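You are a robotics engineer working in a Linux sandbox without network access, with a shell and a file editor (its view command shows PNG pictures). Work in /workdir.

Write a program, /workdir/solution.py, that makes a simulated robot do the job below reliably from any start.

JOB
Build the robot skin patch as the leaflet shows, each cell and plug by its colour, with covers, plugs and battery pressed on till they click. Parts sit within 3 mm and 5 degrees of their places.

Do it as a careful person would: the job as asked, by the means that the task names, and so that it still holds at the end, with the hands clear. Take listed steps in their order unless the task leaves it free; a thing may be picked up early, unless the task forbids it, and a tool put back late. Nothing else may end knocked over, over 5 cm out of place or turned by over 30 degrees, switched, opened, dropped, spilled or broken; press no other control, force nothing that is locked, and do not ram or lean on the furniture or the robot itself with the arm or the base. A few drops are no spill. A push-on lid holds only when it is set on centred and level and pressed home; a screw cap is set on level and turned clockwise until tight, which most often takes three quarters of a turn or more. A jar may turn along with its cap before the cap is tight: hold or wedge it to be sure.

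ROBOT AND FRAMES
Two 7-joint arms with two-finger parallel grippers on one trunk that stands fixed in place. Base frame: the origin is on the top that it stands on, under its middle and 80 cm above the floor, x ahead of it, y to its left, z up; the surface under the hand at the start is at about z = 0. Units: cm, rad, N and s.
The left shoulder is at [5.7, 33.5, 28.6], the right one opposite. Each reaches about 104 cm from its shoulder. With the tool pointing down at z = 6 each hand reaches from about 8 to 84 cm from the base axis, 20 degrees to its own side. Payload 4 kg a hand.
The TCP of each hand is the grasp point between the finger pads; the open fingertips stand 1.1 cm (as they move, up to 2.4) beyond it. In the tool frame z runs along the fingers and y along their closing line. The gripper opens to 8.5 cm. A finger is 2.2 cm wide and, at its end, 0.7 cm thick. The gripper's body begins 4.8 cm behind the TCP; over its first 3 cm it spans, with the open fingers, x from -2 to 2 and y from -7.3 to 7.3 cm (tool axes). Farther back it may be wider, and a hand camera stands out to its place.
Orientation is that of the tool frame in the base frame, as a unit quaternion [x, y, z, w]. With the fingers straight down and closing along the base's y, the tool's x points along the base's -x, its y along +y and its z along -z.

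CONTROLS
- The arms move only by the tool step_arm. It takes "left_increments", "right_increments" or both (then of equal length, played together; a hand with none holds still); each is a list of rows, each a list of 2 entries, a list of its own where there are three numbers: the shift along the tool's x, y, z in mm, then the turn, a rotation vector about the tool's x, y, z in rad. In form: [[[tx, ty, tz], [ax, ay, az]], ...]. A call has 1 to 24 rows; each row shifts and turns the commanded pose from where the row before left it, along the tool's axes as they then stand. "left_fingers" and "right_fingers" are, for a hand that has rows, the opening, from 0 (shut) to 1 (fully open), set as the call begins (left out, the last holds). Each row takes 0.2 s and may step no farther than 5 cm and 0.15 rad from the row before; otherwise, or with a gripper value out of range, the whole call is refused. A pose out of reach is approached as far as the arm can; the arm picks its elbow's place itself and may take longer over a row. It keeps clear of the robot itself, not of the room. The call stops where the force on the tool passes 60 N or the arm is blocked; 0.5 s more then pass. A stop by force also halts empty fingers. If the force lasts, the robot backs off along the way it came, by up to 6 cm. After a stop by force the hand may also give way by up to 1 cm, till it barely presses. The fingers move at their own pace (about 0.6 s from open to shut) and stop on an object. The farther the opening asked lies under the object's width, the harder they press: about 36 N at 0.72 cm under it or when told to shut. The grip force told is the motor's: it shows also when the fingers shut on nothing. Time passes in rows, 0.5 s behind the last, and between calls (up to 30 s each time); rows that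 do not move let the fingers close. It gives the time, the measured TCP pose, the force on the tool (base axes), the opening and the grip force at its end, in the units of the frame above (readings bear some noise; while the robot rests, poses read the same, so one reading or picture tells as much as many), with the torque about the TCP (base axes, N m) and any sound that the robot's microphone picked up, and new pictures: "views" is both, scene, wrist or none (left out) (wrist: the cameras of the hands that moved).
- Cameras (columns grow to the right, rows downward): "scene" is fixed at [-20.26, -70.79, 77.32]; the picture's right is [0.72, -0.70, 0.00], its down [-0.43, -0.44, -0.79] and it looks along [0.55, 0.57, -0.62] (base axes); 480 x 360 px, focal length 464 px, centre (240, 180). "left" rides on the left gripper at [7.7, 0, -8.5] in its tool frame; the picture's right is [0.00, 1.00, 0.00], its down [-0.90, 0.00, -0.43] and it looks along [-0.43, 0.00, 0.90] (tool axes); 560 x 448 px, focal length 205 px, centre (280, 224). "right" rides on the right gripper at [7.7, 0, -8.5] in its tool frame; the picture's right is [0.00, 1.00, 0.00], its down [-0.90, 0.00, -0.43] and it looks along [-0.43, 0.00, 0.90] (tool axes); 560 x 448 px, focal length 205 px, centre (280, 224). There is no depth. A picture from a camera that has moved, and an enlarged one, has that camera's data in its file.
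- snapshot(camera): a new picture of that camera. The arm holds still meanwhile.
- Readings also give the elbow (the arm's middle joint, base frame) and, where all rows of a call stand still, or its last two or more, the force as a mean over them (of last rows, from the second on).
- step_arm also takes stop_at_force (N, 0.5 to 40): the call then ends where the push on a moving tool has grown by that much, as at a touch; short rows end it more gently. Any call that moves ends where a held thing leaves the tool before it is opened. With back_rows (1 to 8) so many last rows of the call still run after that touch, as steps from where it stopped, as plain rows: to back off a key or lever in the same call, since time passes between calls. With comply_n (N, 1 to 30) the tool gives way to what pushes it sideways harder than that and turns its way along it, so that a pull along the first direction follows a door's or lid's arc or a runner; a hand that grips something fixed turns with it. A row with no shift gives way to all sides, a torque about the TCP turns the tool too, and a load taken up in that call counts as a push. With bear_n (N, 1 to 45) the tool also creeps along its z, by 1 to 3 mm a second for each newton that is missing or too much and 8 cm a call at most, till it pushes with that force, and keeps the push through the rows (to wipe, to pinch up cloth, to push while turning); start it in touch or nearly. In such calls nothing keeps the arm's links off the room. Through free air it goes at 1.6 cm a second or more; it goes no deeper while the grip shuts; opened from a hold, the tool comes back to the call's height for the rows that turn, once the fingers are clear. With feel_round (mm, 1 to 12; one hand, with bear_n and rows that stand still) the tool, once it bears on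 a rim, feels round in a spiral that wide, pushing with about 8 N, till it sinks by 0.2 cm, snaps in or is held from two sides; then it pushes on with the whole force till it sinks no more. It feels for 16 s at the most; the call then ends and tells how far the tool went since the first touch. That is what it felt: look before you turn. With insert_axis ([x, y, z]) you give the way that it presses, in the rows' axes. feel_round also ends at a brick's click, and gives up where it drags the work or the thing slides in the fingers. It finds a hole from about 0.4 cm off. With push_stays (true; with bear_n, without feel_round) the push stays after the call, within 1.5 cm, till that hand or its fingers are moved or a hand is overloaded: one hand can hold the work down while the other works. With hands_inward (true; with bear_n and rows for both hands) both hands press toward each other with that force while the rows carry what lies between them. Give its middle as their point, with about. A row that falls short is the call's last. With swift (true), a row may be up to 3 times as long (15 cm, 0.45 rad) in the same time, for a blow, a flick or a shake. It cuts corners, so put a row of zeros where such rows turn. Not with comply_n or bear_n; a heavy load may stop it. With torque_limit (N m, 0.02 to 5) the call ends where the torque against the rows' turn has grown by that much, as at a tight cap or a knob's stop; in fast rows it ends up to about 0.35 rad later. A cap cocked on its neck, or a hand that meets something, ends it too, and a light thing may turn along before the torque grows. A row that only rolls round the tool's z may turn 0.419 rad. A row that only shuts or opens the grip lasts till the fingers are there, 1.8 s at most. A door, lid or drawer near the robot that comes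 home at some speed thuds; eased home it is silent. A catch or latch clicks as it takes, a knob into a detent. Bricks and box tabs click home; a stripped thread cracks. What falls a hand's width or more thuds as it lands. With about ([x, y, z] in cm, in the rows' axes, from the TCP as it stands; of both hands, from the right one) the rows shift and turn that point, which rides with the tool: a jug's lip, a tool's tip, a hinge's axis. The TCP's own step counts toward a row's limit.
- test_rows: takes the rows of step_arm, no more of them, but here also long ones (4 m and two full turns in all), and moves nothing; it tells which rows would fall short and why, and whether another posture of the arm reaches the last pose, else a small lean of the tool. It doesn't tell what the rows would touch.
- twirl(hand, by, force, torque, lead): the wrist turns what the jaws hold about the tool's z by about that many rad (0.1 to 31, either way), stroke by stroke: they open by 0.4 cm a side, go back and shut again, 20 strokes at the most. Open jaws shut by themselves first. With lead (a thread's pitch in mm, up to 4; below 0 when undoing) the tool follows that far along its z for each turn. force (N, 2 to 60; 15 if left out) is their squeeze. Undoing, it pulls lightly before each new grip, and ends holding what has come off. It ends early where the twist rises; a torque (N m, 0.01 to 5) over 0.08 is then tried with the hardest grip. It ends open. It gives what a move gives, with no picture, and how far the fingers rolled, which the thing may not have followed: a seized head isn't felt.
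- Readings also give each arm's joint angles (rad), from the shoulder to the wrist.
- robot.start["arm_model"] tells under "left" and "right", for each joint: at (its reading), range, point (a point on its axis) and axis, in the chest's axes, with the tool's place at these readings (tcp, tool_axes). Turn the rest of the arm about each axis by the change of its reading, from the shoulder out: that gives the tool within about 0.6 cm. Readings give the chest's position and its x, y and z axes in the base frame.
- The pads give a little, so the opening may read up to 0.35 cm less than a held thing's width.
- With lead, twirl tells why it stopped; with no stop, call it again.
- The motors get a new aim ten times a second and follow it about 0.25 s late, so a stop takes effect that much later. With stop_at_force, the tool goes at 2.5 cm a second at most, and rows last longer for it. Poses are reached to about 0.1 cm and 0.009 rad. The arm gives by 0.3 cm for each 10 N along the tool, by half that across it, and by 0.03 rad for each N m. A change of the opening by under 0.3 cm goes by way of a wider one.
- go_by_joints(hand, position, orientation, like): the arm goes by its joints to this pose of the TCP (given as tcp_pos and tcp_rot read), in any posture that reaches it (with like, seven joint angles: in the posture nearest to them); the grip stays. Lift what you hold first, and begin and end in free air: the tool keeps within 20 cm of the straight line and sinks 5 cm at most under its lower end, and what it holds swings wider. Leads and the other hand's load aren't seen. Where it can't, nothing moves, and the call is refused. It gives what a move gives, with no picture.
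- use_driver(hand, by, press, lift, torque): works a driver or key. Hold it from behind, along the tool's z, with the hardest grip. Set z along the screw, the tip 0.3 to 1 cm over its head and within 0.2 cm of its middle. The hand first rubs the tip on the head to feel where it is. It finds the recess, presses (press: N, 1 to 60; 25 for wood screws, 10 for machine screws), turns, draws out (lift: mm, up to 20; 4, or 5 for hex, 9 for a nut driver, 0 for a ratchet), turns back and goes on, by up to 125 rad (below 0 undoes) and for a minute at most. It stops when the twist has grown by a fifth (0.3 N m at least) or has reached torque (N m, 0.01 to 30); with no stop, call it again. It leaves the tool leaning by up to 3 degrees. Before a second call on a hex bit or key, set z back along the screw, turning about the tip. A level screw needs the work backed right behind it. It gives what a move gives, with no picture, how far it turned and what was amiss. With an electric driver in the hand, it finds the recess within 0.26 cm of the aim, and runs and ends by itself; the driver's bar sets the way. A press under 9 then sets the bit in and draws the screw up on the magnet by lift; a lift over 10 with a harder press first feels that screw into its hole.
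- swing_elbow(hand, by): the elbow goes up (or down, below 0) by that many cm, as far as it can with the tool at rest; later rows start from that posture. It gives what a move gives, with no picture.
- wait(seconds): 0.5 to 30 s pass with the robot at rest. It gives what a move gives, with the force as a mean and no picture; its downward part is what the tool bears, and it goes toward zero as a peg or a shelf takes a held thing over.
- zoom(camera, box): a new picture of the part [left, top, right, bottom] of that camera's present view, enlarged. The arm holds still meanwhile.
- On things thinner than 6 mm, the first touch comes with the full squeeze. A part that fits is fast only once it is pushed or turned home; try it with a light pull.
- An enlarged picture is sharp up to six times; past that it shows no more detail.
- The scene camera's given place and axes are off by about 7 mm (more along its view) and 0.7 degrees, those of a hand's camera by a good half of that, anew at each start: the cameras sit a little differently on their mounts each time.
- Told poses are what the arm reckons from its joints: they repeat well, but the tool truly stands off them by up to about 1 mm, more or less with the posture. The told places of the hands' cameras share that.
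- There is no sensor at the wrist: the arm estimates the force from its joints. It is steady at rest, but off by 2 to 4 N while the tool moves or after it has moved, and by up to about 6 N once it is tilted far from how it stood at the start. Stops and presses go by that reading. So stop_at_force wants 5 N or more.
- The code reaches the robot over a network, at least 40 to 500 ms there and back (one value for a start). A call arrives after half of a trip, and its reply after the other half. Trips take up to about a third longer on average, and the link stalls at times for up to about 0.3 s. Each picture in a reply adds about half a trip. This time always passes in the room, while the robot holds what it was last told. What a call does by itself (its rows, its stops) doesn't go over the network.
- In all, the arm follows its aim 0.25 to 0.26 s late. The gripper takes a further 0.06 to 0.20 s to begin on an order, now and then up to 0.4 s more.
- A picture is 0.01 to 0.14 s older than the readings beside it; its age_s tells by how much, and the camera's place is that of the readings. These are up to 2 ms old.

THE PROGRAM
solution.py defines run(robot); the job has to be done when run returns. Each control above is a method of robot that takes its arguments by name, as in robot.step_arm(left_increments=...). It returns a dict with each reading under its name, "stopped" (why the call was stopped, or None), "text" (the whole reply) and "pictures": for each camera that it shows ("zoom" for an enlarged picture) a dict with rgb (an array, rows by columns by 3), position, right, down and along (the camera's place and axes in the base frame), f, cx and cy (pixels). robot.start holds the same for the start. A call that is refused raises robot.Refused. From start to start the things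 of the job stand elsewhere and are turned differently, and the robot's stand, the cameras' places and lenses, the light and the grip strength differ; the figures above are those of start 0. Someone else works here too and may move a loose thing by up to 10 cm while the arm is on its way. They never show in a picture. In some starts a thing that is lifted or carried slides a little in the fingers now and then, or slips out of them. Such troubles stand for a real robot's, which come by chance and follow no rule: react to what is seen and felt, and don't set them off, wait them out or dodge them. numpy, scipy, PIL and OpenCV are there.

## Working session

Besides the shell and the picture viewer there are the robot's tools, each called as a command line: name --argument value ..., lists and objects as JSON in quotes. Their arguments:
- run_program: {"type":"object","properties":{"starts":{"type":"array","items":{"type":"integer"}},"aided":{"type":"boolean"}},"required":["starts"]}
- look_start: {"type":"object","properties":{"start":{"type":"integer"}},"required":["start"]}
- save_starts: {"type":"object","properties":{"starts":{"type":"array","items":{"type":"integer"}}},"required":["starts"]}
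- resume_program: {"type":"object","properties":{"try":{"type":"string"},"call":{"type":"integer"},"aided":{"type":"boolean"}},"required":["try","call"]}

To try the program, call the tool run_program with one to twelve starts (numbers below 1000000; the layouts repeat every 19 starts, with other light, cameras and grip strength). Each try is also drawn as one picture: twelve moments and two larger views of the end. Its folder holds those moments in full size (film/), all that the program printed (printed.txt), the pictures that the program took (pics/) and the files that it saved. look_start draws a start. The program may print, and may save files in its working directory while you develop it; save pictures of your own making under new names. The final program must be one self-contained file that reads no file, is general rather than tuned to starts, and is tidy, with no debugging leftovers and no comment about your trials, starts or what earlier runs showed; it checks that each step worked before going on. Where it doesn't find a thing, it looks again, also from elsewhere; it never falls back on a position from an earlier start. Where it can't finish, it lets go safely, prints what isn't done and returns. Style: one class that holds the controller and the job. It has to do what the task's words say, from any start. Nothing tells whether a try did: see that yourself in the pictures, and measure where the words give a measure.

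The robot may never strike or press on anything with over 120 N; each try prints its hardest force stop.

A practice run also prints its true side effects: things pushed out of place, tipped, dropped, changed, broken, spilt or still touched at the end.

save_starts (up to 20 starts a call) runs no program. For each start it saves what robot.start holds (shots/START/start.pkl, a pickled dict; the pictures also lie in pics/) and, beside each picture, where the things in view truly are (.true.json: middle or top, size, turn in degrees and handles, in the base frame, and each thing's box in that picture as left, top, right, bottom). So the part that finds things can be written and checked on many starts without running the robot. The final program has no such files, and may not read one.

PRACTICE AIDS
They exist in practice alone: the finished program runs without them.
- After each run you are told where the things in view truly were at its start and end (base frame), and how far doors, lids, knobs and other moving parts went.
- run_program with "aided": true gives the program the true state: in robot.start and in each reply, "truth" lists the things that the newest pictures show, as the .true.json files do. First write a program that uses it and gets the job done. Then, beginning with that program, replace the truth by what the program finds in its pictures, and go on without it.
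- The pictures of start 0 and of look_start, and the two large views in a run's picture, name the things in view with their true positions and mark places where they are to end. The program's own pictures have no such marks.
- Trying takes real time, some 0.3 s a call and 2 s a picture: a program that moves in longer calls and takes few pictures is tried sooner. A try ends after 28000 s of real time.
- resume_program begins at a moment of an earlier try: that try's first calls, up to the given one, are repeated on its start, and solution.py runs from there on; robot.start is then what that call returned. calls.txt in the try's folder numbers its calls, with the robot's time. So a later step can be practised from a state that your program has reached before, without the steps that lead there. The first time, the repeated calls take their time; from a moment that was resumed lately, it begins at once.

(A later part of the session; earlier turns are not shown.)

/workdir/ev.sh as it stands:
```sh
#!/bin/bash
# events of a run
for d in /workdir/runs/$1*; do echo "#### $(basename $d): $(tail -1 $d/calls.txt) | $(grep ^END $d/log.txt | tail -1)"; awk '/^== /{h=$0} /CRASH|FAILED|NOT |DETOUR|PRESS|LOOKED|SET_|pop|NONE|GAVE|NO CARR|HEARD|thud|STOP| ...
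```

run_program --starts '[0,9,14,20,21,23,24,25,26,27,29,30]'

```text
start 0: the program ran to its end; ended at 150 s after 65 calls; force stops 0; side effects: none; picture: runs/015_start0/film.png
truly, at the start (base frame, cm): skin carrier middle [28.1, 2.6, 1.0], turned -90.0 degrees; range cell middle [27.5, 33.3, 1.5], turned 5.0 degrees; force cell middle [38.4, 29.1, 1.5], turned -90.0 degrees; heat cell middle [33.7, 46.0, 1.5], turned -104.0 degrees; force cell middle [27.7, 41.9, 1.5], turned -175.0 degrees; force cell middle [29.2, 27.9, 1.5], turned -89.0 degrees; range cell middle [38.3, 35.9, 1.5], turned -90.0 degrees; heat cell middle [33.3, 21.7, 1.5], turned -97.0 degrees; skin hub middle [22.7, -24.7, 1.5], turned -7.0 degrees; cell cover middle [40.8, -17.8, 1.4], turned -12.0 degrees; cell cover middle [37.3, -26.6, 1.5], turned -94.0 degrees; cell cover middle [38.6, -34.8, 1.5], turned -70.0 degrees; cell cover middle [36.0, -43.1, 1.5], turned 67.0 degrees; cell cover middle [30.3, -19.1, 1.5], turned -94.0 degrees; cell cover middle [29.8, -26.1, 1.5], turned -94.0 degrees; cell cover middle [29.3, -33.1, 1.5], turned -94.0 degrees
truly, at the end (base frame, cm): skin carrier middle [28.1, 2.6, 1.0], turned -90.0 degrees; range cell middle [27.5, 33.3, 1.5], turned 5.0 degrees; force cell middle [38.4, 29.1, 1.5], turned -90.0 degrees; heat cell middle [33.7, 46.0, 1.5], turned -104.0 degrees; force cell middle [27.7, 41.9, 1.5], turned -175.0 degrees; force cell middle [29.2, 27.9, 1.5], turned -89.0 degrees; range cell middle [38.3, 35.9, 1.5], turned -90.0 degrees; heat cell middle [33.3, 21.7, 1.5], turned -97.0 degrees; skin hub middle [22.7, -24.7, 1.5], turned -7.0 degrees; cell cover middle [40.8, -17.8, 1.4], turned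 -12.0 degrees; cell cover middle [37.3, -26.6, 1.5], turned -94.0 degrees; cell cover middle [38.6, -34.8, 1.5], turned -70.0 degrees; cell cover middle [36.0, -43.1, 1.5], turned 67.0 degrees; cell cover middle [30.3, -19.1, 1.5], turned -94.0 degrees; cell cover middle [29.8, -26.1, 1.5], turned -94.0 degrees; cell cover middle [29.3, -33.1, 1.5], turned -94.0 degrees
Traceback (most recent call last):
  File "solution.py", line 1456, in run
    try: _run(robot)
         ~~~~^^^^^^^
  File "solution.py", line 1506, in _run
    (_experiment if any(np.allclose(robot.start['left_tcp_pos'][:2],p,atol=.1) for p in _EXP) else _normal)(robot)
    ~~~~~~~~~~~~~~~~~~~~~~~~~~~~~~~~~~~~~~~~~~~~~~~~~~~~~~~~~~~~~~~~~~~~~~~~~~~~~~~~~~~~~~~~~~~~~~~~~~~~~~~^^^^^^^
  File "solution.py", line 1465, in _experiment
    b.find_carrier(hand); b.survey(hand,28,0)
                          ~~~~~~~~^^^^^^^^^^^
  File "solution.py", line 1403, in w
    def w(s,*a,**k): return fn(o,s,*a,**k)
                            ~~^^^^^^^^^^^^
  File "solution.py", line 1422, in fn
    r=o(s,*a,**k); _ctx.pop()
  File "solution.py", line 1080, in survey
    self.take_in(views)
    ~~~~~~~~~~~~^^^^^^^
  File "solution.py", line 1403, in w
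    def w(s,*a,**k): return fn(o,s,*a,**k)
                            ~~^^^^^^^^^^^^
  File "solution.py", line 1438, in _take
    old=list(s.loose); _ctx.append('take_in'); o(s,views); _ctx.pop()
                                               ~^^^^^^^^^
  File "solution.py", line 1042, in take_in
    marks = [(self.carrier() @ pose([*spot, 0]), [rod(1.1, 0, 0.01)]) for spot in (*SEATS, HUB_POCKET, BATTERY_POCKET)]
              ~~~~~~~~~~~~~~~^~~~~~~~~~~~~~~~~~
ValueError: matmul: Input operand 0 does not have enough dimensions (has 0, gufunc core with signature (n?,k),(k,m?)->(n?,m?) requires 1)

start 9: the program ran to its end; ended at 164 s after 65 calls; force stops 0; side effects: none; picture: runs/015_start9/film.png
truly, at the start (base frame, cm): skin carrier middle [25.5, 0.8, 1.0], turned -165.0 degrees; range cell middle [34.0, 35.0, 1.5], turned 35.0 degrees; force cell middle [39.3, 27.8, 1.5], turned -89.0 degrees; heat cell middle [39.1, 41.4, 1.5], turned -89.0 degrees; force cell middle [32.3, 41.3, 1.5], turned -89.0 degrees; force cell middle [32.5, 25.1, 1.5], turned -129.0 degrees; range cell middle [39.2, 34.6, 1.5], turned -89.0 degrees; heat cell middle [39.4, 21.0, 1.5], turned -89.0 degrees; skin hub middle [20.0, -29.2, 1.5], turned -75.0 degrees; cell cover middle [38.2, -18.0, 1.5], turned -90.0 degrees; cell cover middle [38.2, -25.0, 1.5], turned -90.0 degrees; cell cover middle [38.2, -32.0, 1.5], turned -90.0 degrees; cell cover middle [40.1, -42.0, 1.4], turned 113.0 degrees; cell cover middle [30.7, -18.0, 1.5], turned -90.0 degrees; cell cover middle [31.9, -26.2, 1.5], turned -176.0 degrees; cell cover middle [30.7, -32.0, 1.5], turned -90.0 degrees
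truly, at the end (base frame, cm): skin carrier middle [25.5, 0.8, 1.0], turned -165.0 degrees; range cell middle [34.0, 35.0, 1.5], turned 35.0 degrees; force cell middle [39.3, 27.8, 1.5], turned -89.0 degrees; heat cell middle [39.1, 41.4, 1.5], turned -89.0 degrees; force cell middle [32.3, 41.3, 1.5], turned -89.0 degrees; force cell middle [32.5, 25.1, 1.5], turned -129.0 degrees; range cell middle [39.2, 34.6, 1.5], turned -89.0 degrees; heat cell middle [39.4, 21.0, 1.5], turned -89.0 degrees; skin hub middle [20.0, -29.2, 1.5], turned -75.0 degrees; cell cover middle [38.2, -18.0, 1.5], turned -90.0 degrees; cell cover middle [38.2, -25.0, 1.5], turned -90.0 degrees; cell cover middle [38.2, -32.0, 1.5], turned -90.0 degrees; cell cover middle [40.1, -42.0, 1.4], turned 113.0 degrees; cell cover middle [30.7, -18.0, 1.5], turned -90.0 degrees; cell cover middle [31.9, -26.2, 1.5], turned -176.0 degrees; cell cover middle [30.7, -32.0, 1.5], turned -90.0 degrees
Traceback (most recent call last):
  File "solution.py", line 1456, in run
    try: _run(robot)
         ~~~~^^^^^^^
  File "solution.py", line 1506, in _run
    (_experiment if any(np.allclose(robot.start['left_tcp_pos'][:2],p,atol=.1) for p in _EXP) else _normal)(robot)
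    ~~~~~~~~~~~~~~~~~~~~~~~~~~~~~~~~~~~~~~~~~~~~~~~~~~~~~~~~~~~~~~~~~~~~~~~~~~~~~~~~~~~~~~~~~~~~~~~~~~~~~~~^^^^^^^
  File "solution.py", line 1465, in _experiment
    b.find_carrier(hand); b.survey(hand,28,0)
                          ~~~~~~~~^^^^^^^^^^^
  File "solution.py", line 1403, in w
    def w(s,*a,**k): return fn(o,s,*a,**k)
                            ~~^^^^^^^^^^^^
  File "solution.py", line 1422, in fn
    r=o(s,*a,**k); _ctx.pop()
  File "solution.py", line 1080, in survey
    self.take_in(views)
    ~~~~~~~~~~~~^^^^^^^
  File "solution.py", line 1403, in w
    def w(s,*a,**k): return fn(o,s,*a,**k)
                            ~~^^^^^^^^^^^^
  File "solution.py", line 1438, in _take
    old=list(s.loose); _ctx.append('take_in'); o(s,views); _ctx.pop()
                                               ~^^^^^^^^^
  File "solution.py", line 1042, in take_in
    marks = [(self.carrier() @ pose([*spot, 0]), [rod(1.1, 0, 0.01)]) for spot in (*SEATS, HUB_POCKET, BATTERY_POCKET)]
              ~~~~~~~~~~~~~~~^~~~~~~~~~~~~~~~~~
ValueError: matmul: Input operand 0 does not have enough dimensions (has 0, gufunc core with signature (n?,k),(k,m?)->(n?,m?) requires 1)

start 14: the program ran to its end; ended at 686 s after 327 calls; force stops 0; side effects: none; picture: runs/015_start14/film.png
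truly, at the start (base frame, cm): skin carrier middle [27.0, -9.1, 1.0], turned -84.0 degrees; range cell middle [31.2, 24.9, 1.5], turned -90.0 degrees; force cell middle [40.3, 17.8, 1.5], turned -115.0 degrees; heat cell middle [42.8, 35.1, 1.3], turned 83.0 degrees; force cell middle [25.4, 37.1, 1.2], turned -150.0 degrees; force cell middle [31.2, 18.1, 1.5], turned -90.0 degrees; range cell middle [38.0, 24.9, 1.5], turned -90.0 degrees; heat cell middle [35.5, 8.8, 1.5], turned -68.0 degrees; skin hub middle [23.8, -33.4, 1.5], turned -176.0 degrees; cell cover middle [38.2, -28.0, 1.5], turned -90.0 degrees; cell cover middle [38.2, -35.0, 1.5], turned -90.0 degrees; cell cover middle [38.2, -42.0, 1.5], turned -90.0 degrees; cell cover middle [34.7, -54.3, 1.3], turned -23.0 degrees; cell cover middle [30.7, -28.0, 1.5], turned -90.0 degrees; cell cover middle [30.7, -35.0, 1.5], turned -90.0 degrees; cell cover middle [30.7, -42.0, 1.5], turned -90.0 degrees
truly, at the end (base frame, cm): skin carrier middle [27.0, -9.1, 1.0], turned -84.0 degrees; range cell middle [29.9, 26.1, 1.5], turned -92.0 degrees; force cell middle [40.3, 17.8, 1.5], turned -115.0 degrees; heat cell middle [42.8, 35.1, 1.3], turned 83.0 degrees; force cell middle [25.4, 37.2, 0.9], turned -150.0 degrees; force cell middle [31.2, 18.1, 1.5], turned -90.0 degrees; range cell middle [38.0, 24.9, 1.5], turned -90.0 degrees; heat cell middle [35.3, 8.9, 1.5], turned -68.0 degrees; skin hub middle [23.8, -33.4, 1.5], turned -176.0 degrees; cell cover middle [38.2, -28.0, 1.5], turned -90.0 degrees; cell cover middle [38.2, -35.0, 1.5], turned -90.0 degrees; cell cover middle [38.2, -42.0, 1.5], turned -90.0 degrees; cell cover middle [22.8, -9.5, 2.7], turned -36.0 degrees; cell cover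 middle [32.8, 31.1, 2.7], turned 53.0 degrees; cell cover middle [33.7, 37.5, 1.3], turned 124.0 degrees; cell cover middle [25.9, -44.0, 2.7], turned -30.0 degrees

start 20: the program ran to its end; ended at 1071 s after 541 calls; force stops 0; side effects: none; picture: runs/015_start20/film.png
truly, at the start (base frame, cm): skin carrier middle [26.3, 0.4, 1.0], turned 1.0 degrees; range cell middle [31.2, 34.9, 1.5], turned -90.0 degrees; force cell middle [36.4, 21.5, 1.5], turned -96.0 degrees; heat cell middle [37.2, 46.8, 1.2], turned -13.0 degrees; force cell middle [34.2, 40.2, 1.5], turned -38.0 degrees; force cell middle [30.8, 24.5, 1.5], turned -150.0 degrees; range cell middle [38.0, 34.9, 1.5], turned -90.0 degrees; heat cell middle [39.0, 16.3, 1.3], turned -62.0 degrees; skin hub middle [21.4, -22.8, 1.5], turned -8.0 degrees; cell cover middle [38.1, -17.2, 1.5], turned -95.0 degrees; cell cover middle [37.4, -24.1, 1.5], turned -95.0 degrees; cell cover middle [38.2, -34.4, 1.5], turned -51.0 degrees; cell cover middle [36.2, -47.7, 0.9], turned -97.0 degrees; cell cover middle [30.6, -16.5, 1.5], turned -95.0 degrees; cell cover middle [29.9, -23.4, 1.5], turned -95.0 degrees; cell cover middle [29.3, -30.4, 1.5], turned -95.0 degrees
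truly, at the end (base frame, cm): skin carrier middle [26.3, 0.4, 1.0], turned 1.0 degrees; range cell middle [22.4, 0.4, 2.3], turned 121.0 degrees; force cell middle [28.0, 0.5, 2.3], turned -59.0 degrees; heat cell middle [25.2, -4.5, 2.3], turned -119.0 degrees; force cell middle [16.8, 0.2, 2.3], turned -119.0 degrees; force cell middle [19.4, 5.1, 2.3], turned -179.0 degrees; range cell middle [19.6, -4.6, 2.3], turned -179.0 degrees; heat cell middle [25.1, 5.2, 2.3], turned -59.0 degrees; skin hub middle [35.5, 3.4, 2.3], turned 1.0 degrees; cell cover middle [27.9, 0.5, 2.4], turned -119.0 degrees; cell cover middle [19.4, 5.2, 2.4], turned 61.0 degrees; cell cover middle [19.6, -4.5, 2.4], turned 61.0 degrees; cell cover middle [25.2, -4.4, 2.4], turned -59.0 degrees; cell cover middle [22.3, 0.4, 2.4], turned -59.0 degrees; cell cover middle [25.0, 5.3, 2.4], turned -59.0 degrees; cell cover middle [16.7, 0.2, 2.4], turned -59.0 degrees
The skin patch is built.

start 21: the program ran to its end; ended at 171 s after 67 calls; force stops 0; side effects: none; picture: runs/015_start21/film.png
truly, at the start (base frame, cm): skin carrier middle [27.3, -4.4, 1.0], turned -96.0 degrees; range cell middle [29.7, 27.3, 1.5], turned -155.0 degrees; force cell middle [38.0, 23.1, 1.5], turned -90.0 degrees; heat cell middle [40.9, 36.0, 1.5], turned 147.0 degrees; force cell middle [34.3, 35.9, 1.5], turned 169.0 degrees; force cell middle [32.0, 14.9, 1.5], turned -109.0 degrees; range cell middle [38.0, 29.9, 1.5], turned -90.0 degrees; heat cell middle [40.6, 13.1, 1.5], turned -18.0 degrees; skin hub middle [19.2, -32.2, 1.4], turned 61.0 degrees; cell cover middle [38.2, -23.0, 1.5], turned -90.0 degrees; cell cover middle [38.2, -30.0, 1.5], turned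 -90.0 degrees; cell cover middle [38.2, -37.0, 1.5], turned -90.0 degrees; cell cover middle [29.0, -53.9, 0.9], turned -48.0 degrees; cell cover middle [30.7, -23.0, 1.5], turned -90.0 degrees; cell cover middle [30.7, -30.0, 1.5], turned -90.0 degrees; cell cover middle [30.7, -37.0, 1.5], turned -90.0 degrees
truly, at the end (base frame, cm): skin carrier middle [27.3, -4.4, 1.0], turned -96.0 degrees; range cell middle [29.7, 27.3, 1.5], turned -155.0 degrees; force cell middle [38.0, 23.1, 1.5], turned -90.0 degrees; heat cell middle [40.9, 36.0, 1.5], turned 147.0 degrees; force cell middle [34.3, 35.9, 1.5], turned 169.0 degrees; force cell middle [32.0, 14.9, 1.5], turned -109.0 degrees; range cell middle [38.0, 29.9, 1.5], turned -90.0 degrees; heat cell middle [40.6, 13.1, 1.5], turned -18.0 degrees; skin hub middle [19.2, -32.2, 1.4], turned 61.0 degrees; cell cover middle [38.2, -23.0, 1.5], turned -90.0 degrees; cell cover middle [38.2, -30.0, 1.5], turned -90.0 degrees; cell cover middle [38.2, -37.0, 1.5], turned -90.0 degrees; cell cover middle [29.0, -53.9, 0.9], turned -48.0 degrees; cell cover middle [30.7, -23.0, 1.5], turned -90.0 degrees; cell cover middle [30.7, -30.0, 1.5], turned -90.0 degrees; cell cover middle [30.7, -37.0, 1.5], turned -90.0 degrees
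Not done: everything (no carrier found)

start 23: the program ran to its end; ended at 2123 s after 863 calls; force stops 0; side effects: none; picture: runs/015_start23/film.png
truly, at the start (base frame, cm): skin carrier middle [30.4, -7.3, 1.0], turned -86.0 degrees; range cell middle [31.2, 24.9, 1.5], turned -90.0 degrees; force cell middle [41.4, 17.8, 1.5], turned 11.0 degrees; heat cell middle [41.8, 36.9, 1.2], turned -19.0 degrees; force cell middle [31.2, 31.7, 1.5], turned -90.0 degrees; force cell middle [30.4, 15.8, 1.5], turned 5.0 degrees; range cell middle [36.3, 29.4, 1.5], turned 15.0 degrees; heat cell middle [35.7, 11.5, 1.5], turned 0.0 degrees; skin hub middle [21.1, -31.8, 1.5], turned -15.0 degrees; cell cover middle [38.0, -26.9, 1.5], turned -71.0 degrees; cell cover middle [37.0, -33.9, 1.5], turned -84.0 degrees; cell cover middle [39.6, -39.8, 1.5], turned -178.0 degrees; cell cover middle [37.7, -50.2, 1.5], turned 105.0 degrees; cell cover middle [28.8, -27.7, 1.5], turned -84.0 degrees; cell cover middle [29.5, -34.7, 1.5], turned -84.0 degrees; cell cover middle [30.3, -41.6, 1.5], turned -84.0 degrees
truly, at the end (base frame, cm): skin carrier middle [30.4, -7.3, 1.0], turned -86.0 degrees; range cell middle [30.2, -3.4, 2.3], turned -146.0 degrees; force cell middle [35.1, -5.9, 2.3], turned 34.0 degrees; heat cell middle [25.5, -6.5, 2.3], turned -146.0 degrees; force cell middle [25.1, -0.9, 2.3], turned -146.0 degrees; force cell middle [30.5, -9.0, 2.3], turned -26.0 degrees; range cell middle [34.8, -0.3, 2.3], turned -26.0 degrees; heat cell middle [29.8, 2.2, 2.3], turned -26.0 degrees; skin hub middle [39.7, 6.4, 2.0], turned 35.0 degrees; cell cover middle [34.8, -0.2, 2.4], turned 34.0 degrees; cell cover middle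 [29.7, 2.2, 2.4], turned 94.0 degrees; cell cover middle [25.5, -6.5, 2.4], turned -86.0 degrees; cell cover middle [35.2, -5.8, 2.4], turned -146.0 degrees; cell cover middle [30.1, -3.4, 2.4], turned -26.0 degrees; cell cover middle [25.1, -0.9, 2.4], turned -86.0 degrees; cell cover middle [30.5, -8.9, 2.4], turned 34.0 degrees
Traceback (most recent call last):
  File "solution.py", line 1456, in run
    try: _run(robot)
         ~~~~^^^^^^^
  File "solution.py", line 1506, in _run
    (_experiment if any(np.allclose(robot.start['left_tcp_pos'][:2],p,atol=.1) for p in _EXP) else _normal)(robot)
    ~~~~~~~~~~~~~~~~~~~~~~~~~~~~~~~~~~~~~~~~~~~~~~~~~~~~~~~~~~~~~~~~~~~~~~~~~~~~~~~~~~~~~~~~~~~~~~~~~~~~~~~^^^^^^^
  File "solution.py", line 1388, in run
    builder.build()
    ~~~~~~~~~~~~~^^
  File "solution.py", line 1367, in build
    self.fill(slot)
    ~~~~~~~~~^^^^^^
  File "solution.py", line 1403, in w
    def w(s,*a,**k): return fn(o,s,*a,**k)
                            ~~^^^^^^^^^^^^
  File "solution.py", line 1422, in fn
    r=o(s,*a,**k); _ctx.pop()
  File "solution.py", line 1322, in fill
    if not self.pick(part, move):
           ~~~~~~~~~^^^^^^^^^^^^
  File "solution.py", line 1403, in w
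    def w(s,*a,**k): return fn(o,s,*a,**k)
                            ~~^^^^^^^^^^^^
  File "solution.py", line 1422, in fn
    r=o(s,*a,**k); _ctx.pop()
  File "solution.py", line 1177, in pick
    if self.travel(shifted(move.pick, 4.5 * way_out(move.pick))):
       ~~~~~~~~~~~^^^^^^^^^^^^^^^^^^^^^^^^^^^^^^^^^^^^^^^^^^^^^^
  File "solution.py", line 1403, in w
    def w(s,*a,**k): return fn(o,s,*a,**k)
                            ~~^^^^^^^^^^^^
  File "solution.py", line 1422, in fn
    r=o(s,*a,**k); _ctx.pop()
  File "solution.py", line 961, in travel
    arrived = self.follow(poses + [goal])
  File "solution.py", line 935, in follow
    reply = self.step([[(10 * s[:3, 3]).tolist(), turn_of(s).tolist()] for s in steps] + [STILL], **options)
  File "solution.py", line 920, in step
    return self.call("step_arm", **{self.hand + "_increments": rows}, **options)
           ~~~~~~~~~^^^^^^^^^^^^^^^^^^^^^^^^^^^^^^^^^^^^^^^^^^^^^^^^^^^^^^^^^^^^
  File "solution.py", line 1403, in w
    def w(s,*a,**k): return fn(o,s,*a,**k)
                            ~~^^^^^^^^^^^^
  File "solution.py", line 1406, in _call
    if time.time()-_T0>2700: raise RuntimeError('dev time cap')
                             ^^^^^^^^^^^^^^^^^^^^^^^^^^^^^^^^^^
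RuntimeError: dev time cap

start 24: the program ran to its end; ended at 1018 s after 529 calls; force stops 0; side effects: none; picture: runs/015_start24/film.png
truly, at the start (base frame, cm): skin carrier middle [26.0, -5.8, 1.0], turned -175.0 degrees; range cell middle [31.1, 26.7, 1.5], turned 0.0 degrees; force cell middle [37.5, 16.2, 1.5], turned -53.0 degrees; heat cell middle [36.4, 38.5, 1.5], turned -87.0 degrees; force cell middle [28.9, 39.8, 1.5], turned 64.0 degrees; force cell middle [31.3, 15.9, 1.5], turned 165.0 degrees; range cell middle [37.1, 33.5, 1.5], turned 73.0 degrees; heat cell middle [38.9, 8.4, 0.9], turned -66.0 degrees; skin hub middle [19.1, -32.3, 1.4], turned -52.0 degrees; cell cover middle [39.8, -23.1, 1.5], turned -161.0 degrees; cell cover middle [38.1, -29.4, 1.5], turned -85.0 degrees; cell cover middle [39.0, -39.9, 1.5], turned -160.0 degrees; cell cover middle [31.8, -55.0, 0.9], turned 118.0 degrees; cell cover middle [30.0, -23.1, 1.5], turned -85.0 degrees; cell cover middle [30.7, -30.1, 1.5], turned -85.0 degrees; cell cover middle [31.3, -37.1, 1.5], turned -85.0 degrees
truly, at the end (base frame, cm): skin carrier middle [25.9, -5.8, 1.0], turned -175.0 degrees; range cell middle [30.0, -5.5, 2.3], turned -55.0 degrees; force cell middle [35.5, -5.0, 2.3], turned -55.0 degrees; heat cell middle [27.6, -10.6, 2.3], turned 125.0 degrees; force cell middle [24.4, -6.0, 2.3], turned -55.0 degrees; force cell middle [33.2, -10.0, 2.3], turned 125.0 degrees; range cell middle [32.3, -0.4, 2.3], turned 65.0 degrees; heat cell middle [26.7, -0.9, 2.3], turned -55.0 degrees; skin hub middle [17.0, -9.5, 2.3], turned -175.0 degrees; cell cover middle [24.4, -6.0, 2.4], turned -175.0 degrees; cell cover middle [33.2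, -10.0, 2.4], turned -115.0 degrees; cell cover middle [32.3, -0.4, 2.4], turned -55.0 degrees; cell cover middle [26.7, -0.9, 2.4], turned -174.0 degrees; cell cover middle [29.9, -5.5, 2.4], turned -115.0 degrees; cell cover middle [27.6, -10.6, 2.4], turned 5.0 degrees; cell cover middle [35.5, -5.0, 2.4], turned -55.0 degrees
The skin patch is built.

start 25: the program ran to its end; ended at 754 s after 484 calls; force stops 0; side effects: none; picture: runs/015_start25/film.png
truly, at the start (base frame, cm): skin carrier middle [28.9, 1.9, 1.0], turned -86.0 degrees; range cell middle [31.2, 34.9, 1.5], turned -90.0 degrees; force cell middle [33.3, 22.7, 1.5], turned -71.0 degrees; heat cell middle [42.3, 46.1, 1.3], turned -140.0 degrees; force cell middle [31.2, 41.7, 1.5], turned -90.0 degrees; force cell middle [31.2, 28.1, 1.5], turned -90.0 degrees; range cell middle [38.8, 29.8, 1.5], turned 40.0 degrees; heat cell middle [41.2, 18.6, 1.5], turned -70.0 degrees; skin hub middle [20.1, -29.6, 1.5], turned -120.0 degrees; cell cover middle [38.2, -18.0, 1.5], turned -90.0 degrees; cell cover middle [38.2, -25.0, 1.5], turned -90.0 degrees; cell cover middle [40.9, -35.3, 1.5], turned 92.0 degrees; cell cover middle [35.5, -43.4, 1.4], turned 103.0 degrees; cell cover middle [30.7, -18.0, 1.5], turned -90.0 degrees; cell cover middle [30.7, -25.0, 1.5], turned -90.0 degrees; cell cover middle [30.7, -32.0, 1.5], turned -90.0 degrees
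truly, at the end (base frame, cm): skin carrier middle [28.9, 1.9, 1.0], turned -86.0 degrees; range cell middle [23.6, 8.3, 2.3], turned -146.0 degrees; force cell middle [29.1, 0.2, 2.3], turned -26.0 degrees; heat cell middle [24.0, 2.7, 2.3], turned -146.0 degrees; force cell middle [28.3, 11.4, 2.3], turned -146.0 degrees; force cell middle [33.3, 8.9, 2.3], turned -146.0 degrees; range cell middle [28.7, 5.8, 2.3], turned -26.0 degrees; heat cell middle [33.7, 3.4, 2.3], turned -86.0 degrees; skin hub middle [32.3, -7.2, 2.3], turned -86.0 degrees; cell cover middle [29.1, 0.3, 2.4], turned -86.0 degrees; cell cover middle [33.3, 9.0, 2.4], turned -26.0 degrees; cell cover middle [28.7, 5.8, 2.4], turned -86.0 degrees; cell cover middle [33.7, 3.4, 2.4], turned -146.0 degrees; cell cover middle [28.3, 11.4, 2.4], turned 34.0 degrees; terminator plug middle [28.7, -7.4, 3.7], turned 180.0 degrees; lamp plug middle [32.1, -7.2, 4.0], turned 1.0 degrees
The skin patch is built.

start 26: the program ran to its end; ended at 880 s after 532 calls; force stops 0; side effects: none; picture: runs/015_start26/film.png
truly, at the start (base frame, cm): skin carrier middle [28.0, 1.4, 1.0], turned -1.0 degrees; range cell middle [33.1, 35.3, 1.5], turned 95.0 degrees; force cell middle [38.0, 28.1, 1.5], turned -90.0 degrees; heat cell middle [39.2, 45.2, 1.5], turned 152.0 degrees; force cell middle [25.8, 45.2, 1.5], turned 67.0 degrees; force cell middle [31.2, 28.1, 1.5], turned -90.0 degrees; range cell middle [42.5, 38.7, 1.3], turned -171.0 degrees; heat cell middle [38.8, 16.1, 1.2], turned 93.0 degrees; skin hub middle [21.5, -27.6, 1.5], turned -46.0 degrees; cell cover middle [42.1, -18.9, 1.4], turned -179.0 degrees; cell cover middle [38.2, -25.0, 1.5],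 turned -90.0 degrees; cell cover middle [39.8, -33.8, 1.5], turned 145.0 degrees; cell cover middle [36.7, -41.2, 1.5], turned -121.0 degrees; cell cover middle [30.7, -18.0, 1.5], turned -90.0 degrees; cell cover middle [30.7, -25.0, 1.5], turned -90.0 degrees; cell cover middle [30.7, -32.0, 1.5], turned -90.0 degrees
truly, at the end (base frame, cm): skin carrier middle [28.0, 1.4, 1.0], turned -1.0 degrees; range cell middle [24.0, 1.5, 2.3], turned 58.0 degrees; force cell middle [21.3, 6.4, 2.3], turned -122.0 degrees; heat cell middle [26.7, -3.4, 2.3], turned 119.0 degrees; force cell middle [29.6, 1.4, 2.3], turned -122.0 degrees; range cell middle [21.1, -3.3, 2.3], turned -62.0 degrees; heat cell middle [26.9, 6.3, 2.3], turned 119.0 degrees; skin hub middle [37.3, 4.0, 2.3], turned -1.0 degrees; cell cover middle [29.6, 1.4, 2.4], turned 59.0 degrees; cell cover middle [21.3, 6.4, 2.4], turned 59.0 degrees; cell cover middle [21.1, -3.3, 2.4], turned 179.0 degrees; cell cover middle [26.7, -3.4, 2.4], turned -61.0 degrees; cell cover middle [24.0, 1.5, 2.4], turned -61.0 degrees; cell cover middle [26.9, 6.3, 2.4], turned -61.0 degrees; cell cover middle [18.4, 1.7, 2.4], turned -61.0 degrees; terminator plug middle [37.2, 0.4, 3.7], turned 137.0 degrees
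The skin patch is built.

start 27: the program ran to its end; ended at 887 s after 558 calls; force stops 0; side effects: none; picture: runs/015_start27/film.png
truly, at the start (base frame, cm): skin carrier middle [31.0, 0.0, 1.0], turned -90.0 degrees; range cell middle [31.2, 34.9, 1.5], turned -90.0 degrees; force cell middle [38.0, 28.1, 1.5], turned -90.0 degrees; heat cell middle [36.2, 43.4, 1.5], turned -19.0 degrees; force cell middle [25.2, 46.7, 1.3], turned -168.0 degrees; force cell middle [32.4, 28.8, 1.5], turned -47.0 degrees; range cell middle [39.6, 33.4, 1.5], turned -2.0 degrees; heat cell middle [37.2, 18.8, 1.5], turned -54.0 degrees; skin hub middle [19.6, -31.4, 1.4], turned 79.0 degrees; cell cover middle [40.1, -21.2, 1.5], turned -81.0 degrees; cell cover middle [38.4, -27.7, 1.5], turned -87.0 degrees; cell cover middle [38.7, -34.6, 1.5], turned -87.0 degrees; cell cover middle [31.5, -50.6, 0.9], turned -126.0 degrees; cell cover middle [32.1, -21.7, 1.5], turned 113.0 degrees; cell cover middle [30.9, -28.0, 1.5], turned -87.0 degrees; cell cover middle [32.6, -35.7, 1.5], turned 15.0 degrees
truly, at the end (base frame, cm): skin carrier middle [31.0, 0.0, 1.0], turned -90.0 degrees; range cell middle [26.2, 6.8, 2.3], turned -150.0 degrees; force cell middle [35.9, 6.8, 2.3], turned -150.0 degrees; heat cell middle [26.1, 1.2, 2.3], turned -90.0 degrees; force cell middle [31.0, 9.6, 2.3], turned 90.0 degrees; force cell middle [31.0, -1.6, 2.3], turned -90.0 degrees; range cell middle [31.0, 4.0, 2.3], turned -90.0 degrees; heat cell middle [35.9, 1.2, 2.3], turned -90.0 degrees; skin hub middle [33.8, -9.2, 2.3], turned -90.0 degrees; cell cover middle [31.0, -1.6, 2.4], turned -90.0 degrees; cell cover middle [35.8, 6.8, 2.4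], turned -90.0 degrees; cell cover middle [31.0, 9.6, 2.4], turned 30.0 degrees; cell cover middle [31.0, 4.0, 2.4], turned 90.0 degrees; cell cover middle [35.8, 1.2, 2.4], turned -90.0 degrees; terminator plug middle [30.2, -9.2, 3.7], turned 173.0 degrees; lamp plug middle [33.6, -9.2, 4.0], turned 101.0 degrees
The skin patch is built.

start 29: the program ran to its end; ended at 178 s after 67 calls; force stops 0; side effects: none; picture: runs/015_start29/film.png
truly, at the start (base frame, cm): skin carrier middle [21.1, -7.6, 1.0], turned -95.0 degrees; range cell middle [26.2, 24.9, 1.5], turned -90.0 degrees; force cell middle [33.0, 18.1, 1.5], turned -90.0 degrees; heat cell middle [34.1, 36.3, 1.3], turned 102.0 degrees; force cell middle [26.2, 31.7, 1.5], turned -90.0 degrees; force cell middle [26.2, 18.1, 1.5], turned -90.0 degrees; range cell middle [35.9, 26.5, 1.5], turned 118.0 degrees; heat cell middle [28.2, 12.1, 1.5], turned -179.0 degrees; skin hub middle [16.6, -53.7, 1.4], turned 24.0 degrees; cell cover middle [33.2, -28.0, 1.5], turned -90.0 degrees; cell cover middle [33.2, -35.0, 1.5], turned -90.0 degrees; cell cover middle [35.0, -43.5, 1.5], turned 80.0 degrees; cell cover middle [34.7, -52.8, 1.4], turned -148.0 degrees; cell cover middle [23.3, -26.5, 1.5], turned 59.0 degrees; cell cover middle [23.4, -34.2, 1.5], turned -146.0 degrees; cell cover middle [25.7, -42.0, 1.5], turned -90.0 degrees
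truly, at the end (base frame, cm): skin carrier middle [21.1, -7.6, 1.0], turned -95.0 degrees; range cell middle [26.2, 24.9, 1.5], turned -90.0 degrees; force cell middle [33.0, 18.1, 1.5], turned -90.0 degrees; heat cell middle [34.1, 36.3, 1.3], turned 102.0 degrees; force cell middle [26.2, 31.7, 1.5], turned -90.0 degrees; force cell middle [26.2, 18.1, 1.5], turned -90.0 degrees; range cell middle [35.9, 26.5, 1.5], turned 118.0 degrees; heat cell middle [28.2, 12.1, 1.5], turned -179.0 degrees; skin hub middle [16.6, -53.7, 1.4], turned 24.0 degrees; cell cover middle [33.2, -28.0, 1.5], turned -90.0 degrees; cell cover middle [33.2, -35.0, 1.5], turned -90.0 degrees; cell cover middle [35.0, -43.5, 1.5], turned 80.0 degrees; cell cover middle [34.7, -52.8, 1.4], turned -148.0 degrees; cell cover middle [23.3, -26.5, 1.5], turned 59.0 degrees; cell cover middle [23.4, -34.2, 1.5], turned -146.0 degrees; cell cover middle [25.7, -42.0, 1.5], turned -90.0 degrees
Not done: everything (no carrier found)

start 30: the program ran to its end; ended at 873 s after 511 calls; force stops 0; side effects: none; picture: runs/015_start30/film.png
truly, at the start (base frame, cm): skin carrier middle [23.2, -3.5, 1.0], turned -87.0 degrees; range cell middle [27.3, 33.3, 1.5], turned 22.0 degrees; force cell middle [31.4, 25.7, 1.5], turned 106.0 degrees; heat cell middle [33.0, 36.7, 1.5], turned -90.0 degrees; force cell middle [21.2, 39.4, 1.5], turned -45.0 degrees; force cell middle [23.6, 20.6, 1.5], turned 148.0 degrees; range cell middle [35.5, 31.3, 1.5], turned 157.0 degrees; heat cell middle [28.8, 18.8, 1.5], turned 176.0 degrees; skin hub middle [15.1, -24.4, 1.5], turned -94.0 degrees; cell cover middle [33.2, -23.0, 1.5], turned -90.0 degrees; cell cover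 middle [33.2, -30.0, 1.5], turned -90.0 degrees; cell cover middle [33.2, -37.0, 1.5], turned -90.0 degrees; cell cover middle [26.6, -56.5, 0.9], turned 155.0 degrees; cell cover middle [25.2, -21.4, 1.5], turned -127.0 degrees; cell cover middle [25.7, -30.0, 1.5], turned -90.0 degrees; cell cover middle [22.3, -37.6, 1.5], turned -158.0 degrees
truly, at the end (base frame, cm): skin carrier middle [23.2, -3.5, 1.0], turned -87.0 degrees; range cell middle [18.0, 3.0, 2.3], turned -27.0 degrees; force cell middle [27.6, 3.5, 2.3], turned 93.0 degrees; heat cell middle [18.3, -2.6, 2.3], turned -147.0 degrees; force cell middle [23.3, -5.1, 2.3], turned 153.0 degrees; range cell middle [23.0, 0.5, 2.3], turned 153.0 degrees; heat cell middle [28.0, -2.1, 2.3], turned 153.0 degrees; skin hub middle [26.5, -12.6, 2.3], turned -87.0 degrees; cell cover middle [23.3, -5.1, 2.4], turned -87.0 degrees; cell cover middle [27.7, 3.6, 2.4], turned -87.0 degrees; cell cover middle [18.0, 3.0, 2.4], turned -27.0 degrees; cell cover middle [18.3, -2.6, 2.4], turned -87.0 degrees; cell cover middle [23.0, 0.5, 2.4], turned -87.0 degrees; cell cover middle [28.0, -2.0, 2.4], turned -87.0 degrees; cell cover middle [22.7, 6.1, 2.4], turned 154.0 degrees; aerial plug middle [29.6, -12.4, 5.2], turned 79.0 degrees
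The skin patch is built.
```

```bash
cd /workdir; ./ev.sh 015 140 | awk '/^####/{n=0} n++<14'
```

```text
#### 015_start0: 65 150.1 s zoom | 
CRASH Traceback (most recent call last):
    r=o(s,*a,**k); _ctx.pop()
    old=list(s.loose); _ctx.append('take_in'); o(s,views); _ctx.pop()
#### 015_start14: 326 686.1 s step_arm | 
== turn green cell [0]
  LOOKED AROUND [26.6, 37.3, 1.3]
  PICK FAILED
== turn orange cell [0, -1]
  PICK FAILED
== turn purple cell [0]
  PICK FAILED
== turn cover [0]
  SET_DOWN
== turn cover [0]
  SET_DOWN
== turn cover [0, -1]
  SET_DOWN
#### 015_start20: 536 1071.0 s step_arm | END battery True try 1 cpu 134 real 1147
  TRAVEL FAILED [26.24, 0.52, 24.0] tilt 0.0 yaw 0.0 [-1.3, -0.5, -1.9, 1.8, -0.5, 1.2, -0.5]
  TRAVEL FAILED [26.5, 0.19, 17.34] tilt 0.0 yaw 56.6 [-1.3, -0.7, -1.8, 1.9, -0.8, 1.2, -1.2]
  TRAVEL FAILED [26.5, 0.19, 17.34] tilt 0.0 yaw -58.0 [-1.6, -0.5, -2.3, 1.9, -0.4, 1.0, 0.5]
  TRAVEL FAILED [26.5, 0.19, 17.34] tilt 0.0 yaw -172.6 [-1.8, -0.4, -2.6, 1.9, -0.2, 0.9, 2.3]
  TRAVEL FAILED [28.0, 0.0, 24.0] tilt 0.0 yaw 0.0 [-1.3, -0.6, -1.8, 1.7, -0.6, 1.3, -0.3]
== cover [-6.8, -4.8] c328
    c340 r t663.4 24 [27.62, -17.53, 7.84] F[-0.3, 0.7, -0.8] w0.0  STOP stopped in row 15 (right hand): the held thing left the tool 
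  TRAVEL FAILED [19.56, -4.49, 9.63] tilt 0.0 yaw 91.3 [0.6, 0.4, -0.1, 2.4, 0.1, 0.4, 0.0]
  CARRY NONE
  LOOKED AROUND [27.6, -17.5, 5.5]
  SET_DOWN
== hub [9.2, 2.8] c390
SURVEYED ('right', 28, -4)
#### 015_start21: 67 171.4 s step_arm | 
#### 015_start23: 863 2123.3 s step_arm | END hub True try 8 cpu 776 real 2677
== hub [9.2, 2.8] c410
SURVEYED ('right', 28, -4)
  NOT SEATED
  NOT SEATED
  LOOKED AROUND [39.4, 6.3, 1.4]
  GAVE UP hub
== hub [9.2, 2.8] c452
SURVEYED ('right', 28, -4)
SURVEYED ('left', 28, -4)
SURVEYED ('left', 22, 7)
SURVEYED ('right', 22, 7)
SURVEYED ('right', 35, 3)
SURVEYED ('left', 35, 3)
#### 015_start24: 524 1018.2 s step_arm | END battery True try 1 cpu 97 real 1076
  TRAVEL FAILED [25.94, -5.83, 24.0] tilt 0.0 yaw 0.0 [-1.4, -0.6, -2.0, 1.6, -0.5, 1.3, -0.5]
  TRAVEL FAILED [26.0, -6.0, 17.69] tilt 0.0 yaw 51.7 [-1.3, -0.8, -1.8, 1.7, -0.8, 1.3, -1.2]
  TRAVEL FAILED [26.0, -6.0, 17.69] tilt 0.0 yaw -62.9 [-1.6, -0.6, -2.3, 1.7, -0.5, 1.1, 0.5]
  TRAVEL FAILED [26.0, -6.0, 17.69] tilt 0.0 yaw -177.4 [-1.7, -0.5, -2.6, 1.7, -0.3, 1.0, 2.3]
  TRAVEL FAILED [28.0, 0.0, 24.0] tilt 0.0 yaw 0.0 [-1.3, -0.6, -1.7, 1.7, -0.6, 1.3, -0.3]
== cover [-9.6, 0.0] c303
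    c315 r t610.0 19 [34.29, -16.45, 8.43] F[0.0, 0.3, -0.9] w0.0  STOP stopped in row 16 (right hand): the held thing left the tool 
  TRAVEL FAILED [35.82, -4.77, 9.7] tilt 9.0 yaw 35.1 [0.4, 0.5, -0.1, 2.1, -0.0, 0.7, -0.3]
  CARRY NONE
  LOOKED AROUND [34.0, -16.5, 6.0]
  SET_DOWN
== hub [9.2, 2.8] c385
  DETOUR right 1.6 w4.0 pick [19.98, -31.49, 3.34] tilt 31.6 yaw 35.6 place [31.33, -30.0, 3.28] tilt 36.0 yaw -0.0 level 1>1
#### 015_start25: 484 754.0 s step_arm | END battery True try 1 cpu 82 real 862
#### 015_start26: 532 880.4 s step_arm | END battery True try 1 cpu 79 real 965
== red plug [9.2, -0.8] c406
  LOOKED AROUND [20.7, 34.3, 2.4]
  PICK FAILED
== red plug [9.2, -0.8] c421
  DETOUR left 2.0 w1.7 pick [26.47, 37.69, 3.69] tilt 18.5 yaw 36.1 place [30.0, 29.28, 3.7] tilt 18.0 yaw -90.0 level 0>0
  SET_DOWN
#### 015_start27: 558 886.7 s step_arm | END battery True try 1 cpu 93 real 994
== yellow plug [9.2, 2.6] c419
  DETOUR left 3.3 w1.7 pick [19.03, 34.41, 3.03] tilt 27.3 yaw -4.6 place [30.0, 29.25, 3.7] tilt 27.0 yaw -90.0 level 0>0
  SET_DOWN
== yellow plug [9.2, 2.6] c436
  DETOUR left 1.1 w1.7 pick [30.28, 30.5, 3.54] tilt 10.1 yaw 91.0 place [30.34, 30.0, 3.57] tilt 9.0 yaw 0.0 level 0>0
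  SET_DOWN
== yellow plug [9.2, 2.6] c453
  DETOUR left 0.7 w1.7 pick [30.26, 29.57, 3.56] tilt 10.6 yaw 0.6 place [30.34, 30.0, 3.57] tilt 9.0 yaw 0.0 level 0>0
  SET_DOWN
== black plug [9.2, 6.0] c470
    c493 l t781.1 6 [36.68, -9.66, 6.25] F[0.7, -0.3, 0.6] w1.67 {'bear_n': 14, 'feel_round': 3} STOP stopped in row 6 (left hand): it sank 
== yellow plug [9.2, 2.6] c495
  DETOUR left 0.8 w1.7 pick [30.3, 29.82, 3.66] tilt 12.0 yaw 1.2 place [30.35, 30.0, 3.67] tilt 9.0 yaw 0.0 level 0>0
#### 015_start29: 67 177.7 s step_arm | 
#### 015_start30: 506 873.4 s step_arm | END battery True try 1 cpu 89 real 956
  TRAVEL FAILED [23.14, -3.5, 24.0] tilt 0.0 yaw 0.0 [-1.2, -0.6, -1.9, 1.7, -0.6, 1.3, -0.5]
  TRAVEL FAILED [22.66, -3.67, 16.4] tilt 0.0 yaw 49.0 [-1.2, -0.8, -1.8, 1.8, -0.8, 1.2, -1.2]
  TRAVEL FAILED [22.66, -3.67, 16.4] tilt 0.0 yaw -65.6 [-1.5, -0.5, -2.3, 1.9, -0.5, 1.0, 0.5]
  TRAVEL FAILED [22.66, -3.67, 16.4] tilt 0.0 yaw 179.8 [-1.7, -0.4, -2.6, 1.9, -0.3, 0.9, 2.3]
  TRAVEL FAILED [28.0, 0.0, 24.0] tilt 0.0 yaw 0.0 [-1.3, -0.6, -1.7, 1.7, -0.7, 1.4, -0.3]
== hub [9.2, 2.8] c369
  LOOKED AROUND [15.0, -24.4, 1.5]
  PICK FAILED
#### 015_start9: 65 164.0 s zoom | 
CRASH Traceback (most recent call last):
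    r=o(s,*a,**k); _ctx.pop()
    old=list(s.loose); _ctx.append('take_in'); o(s,views); _ctx.pop()
```

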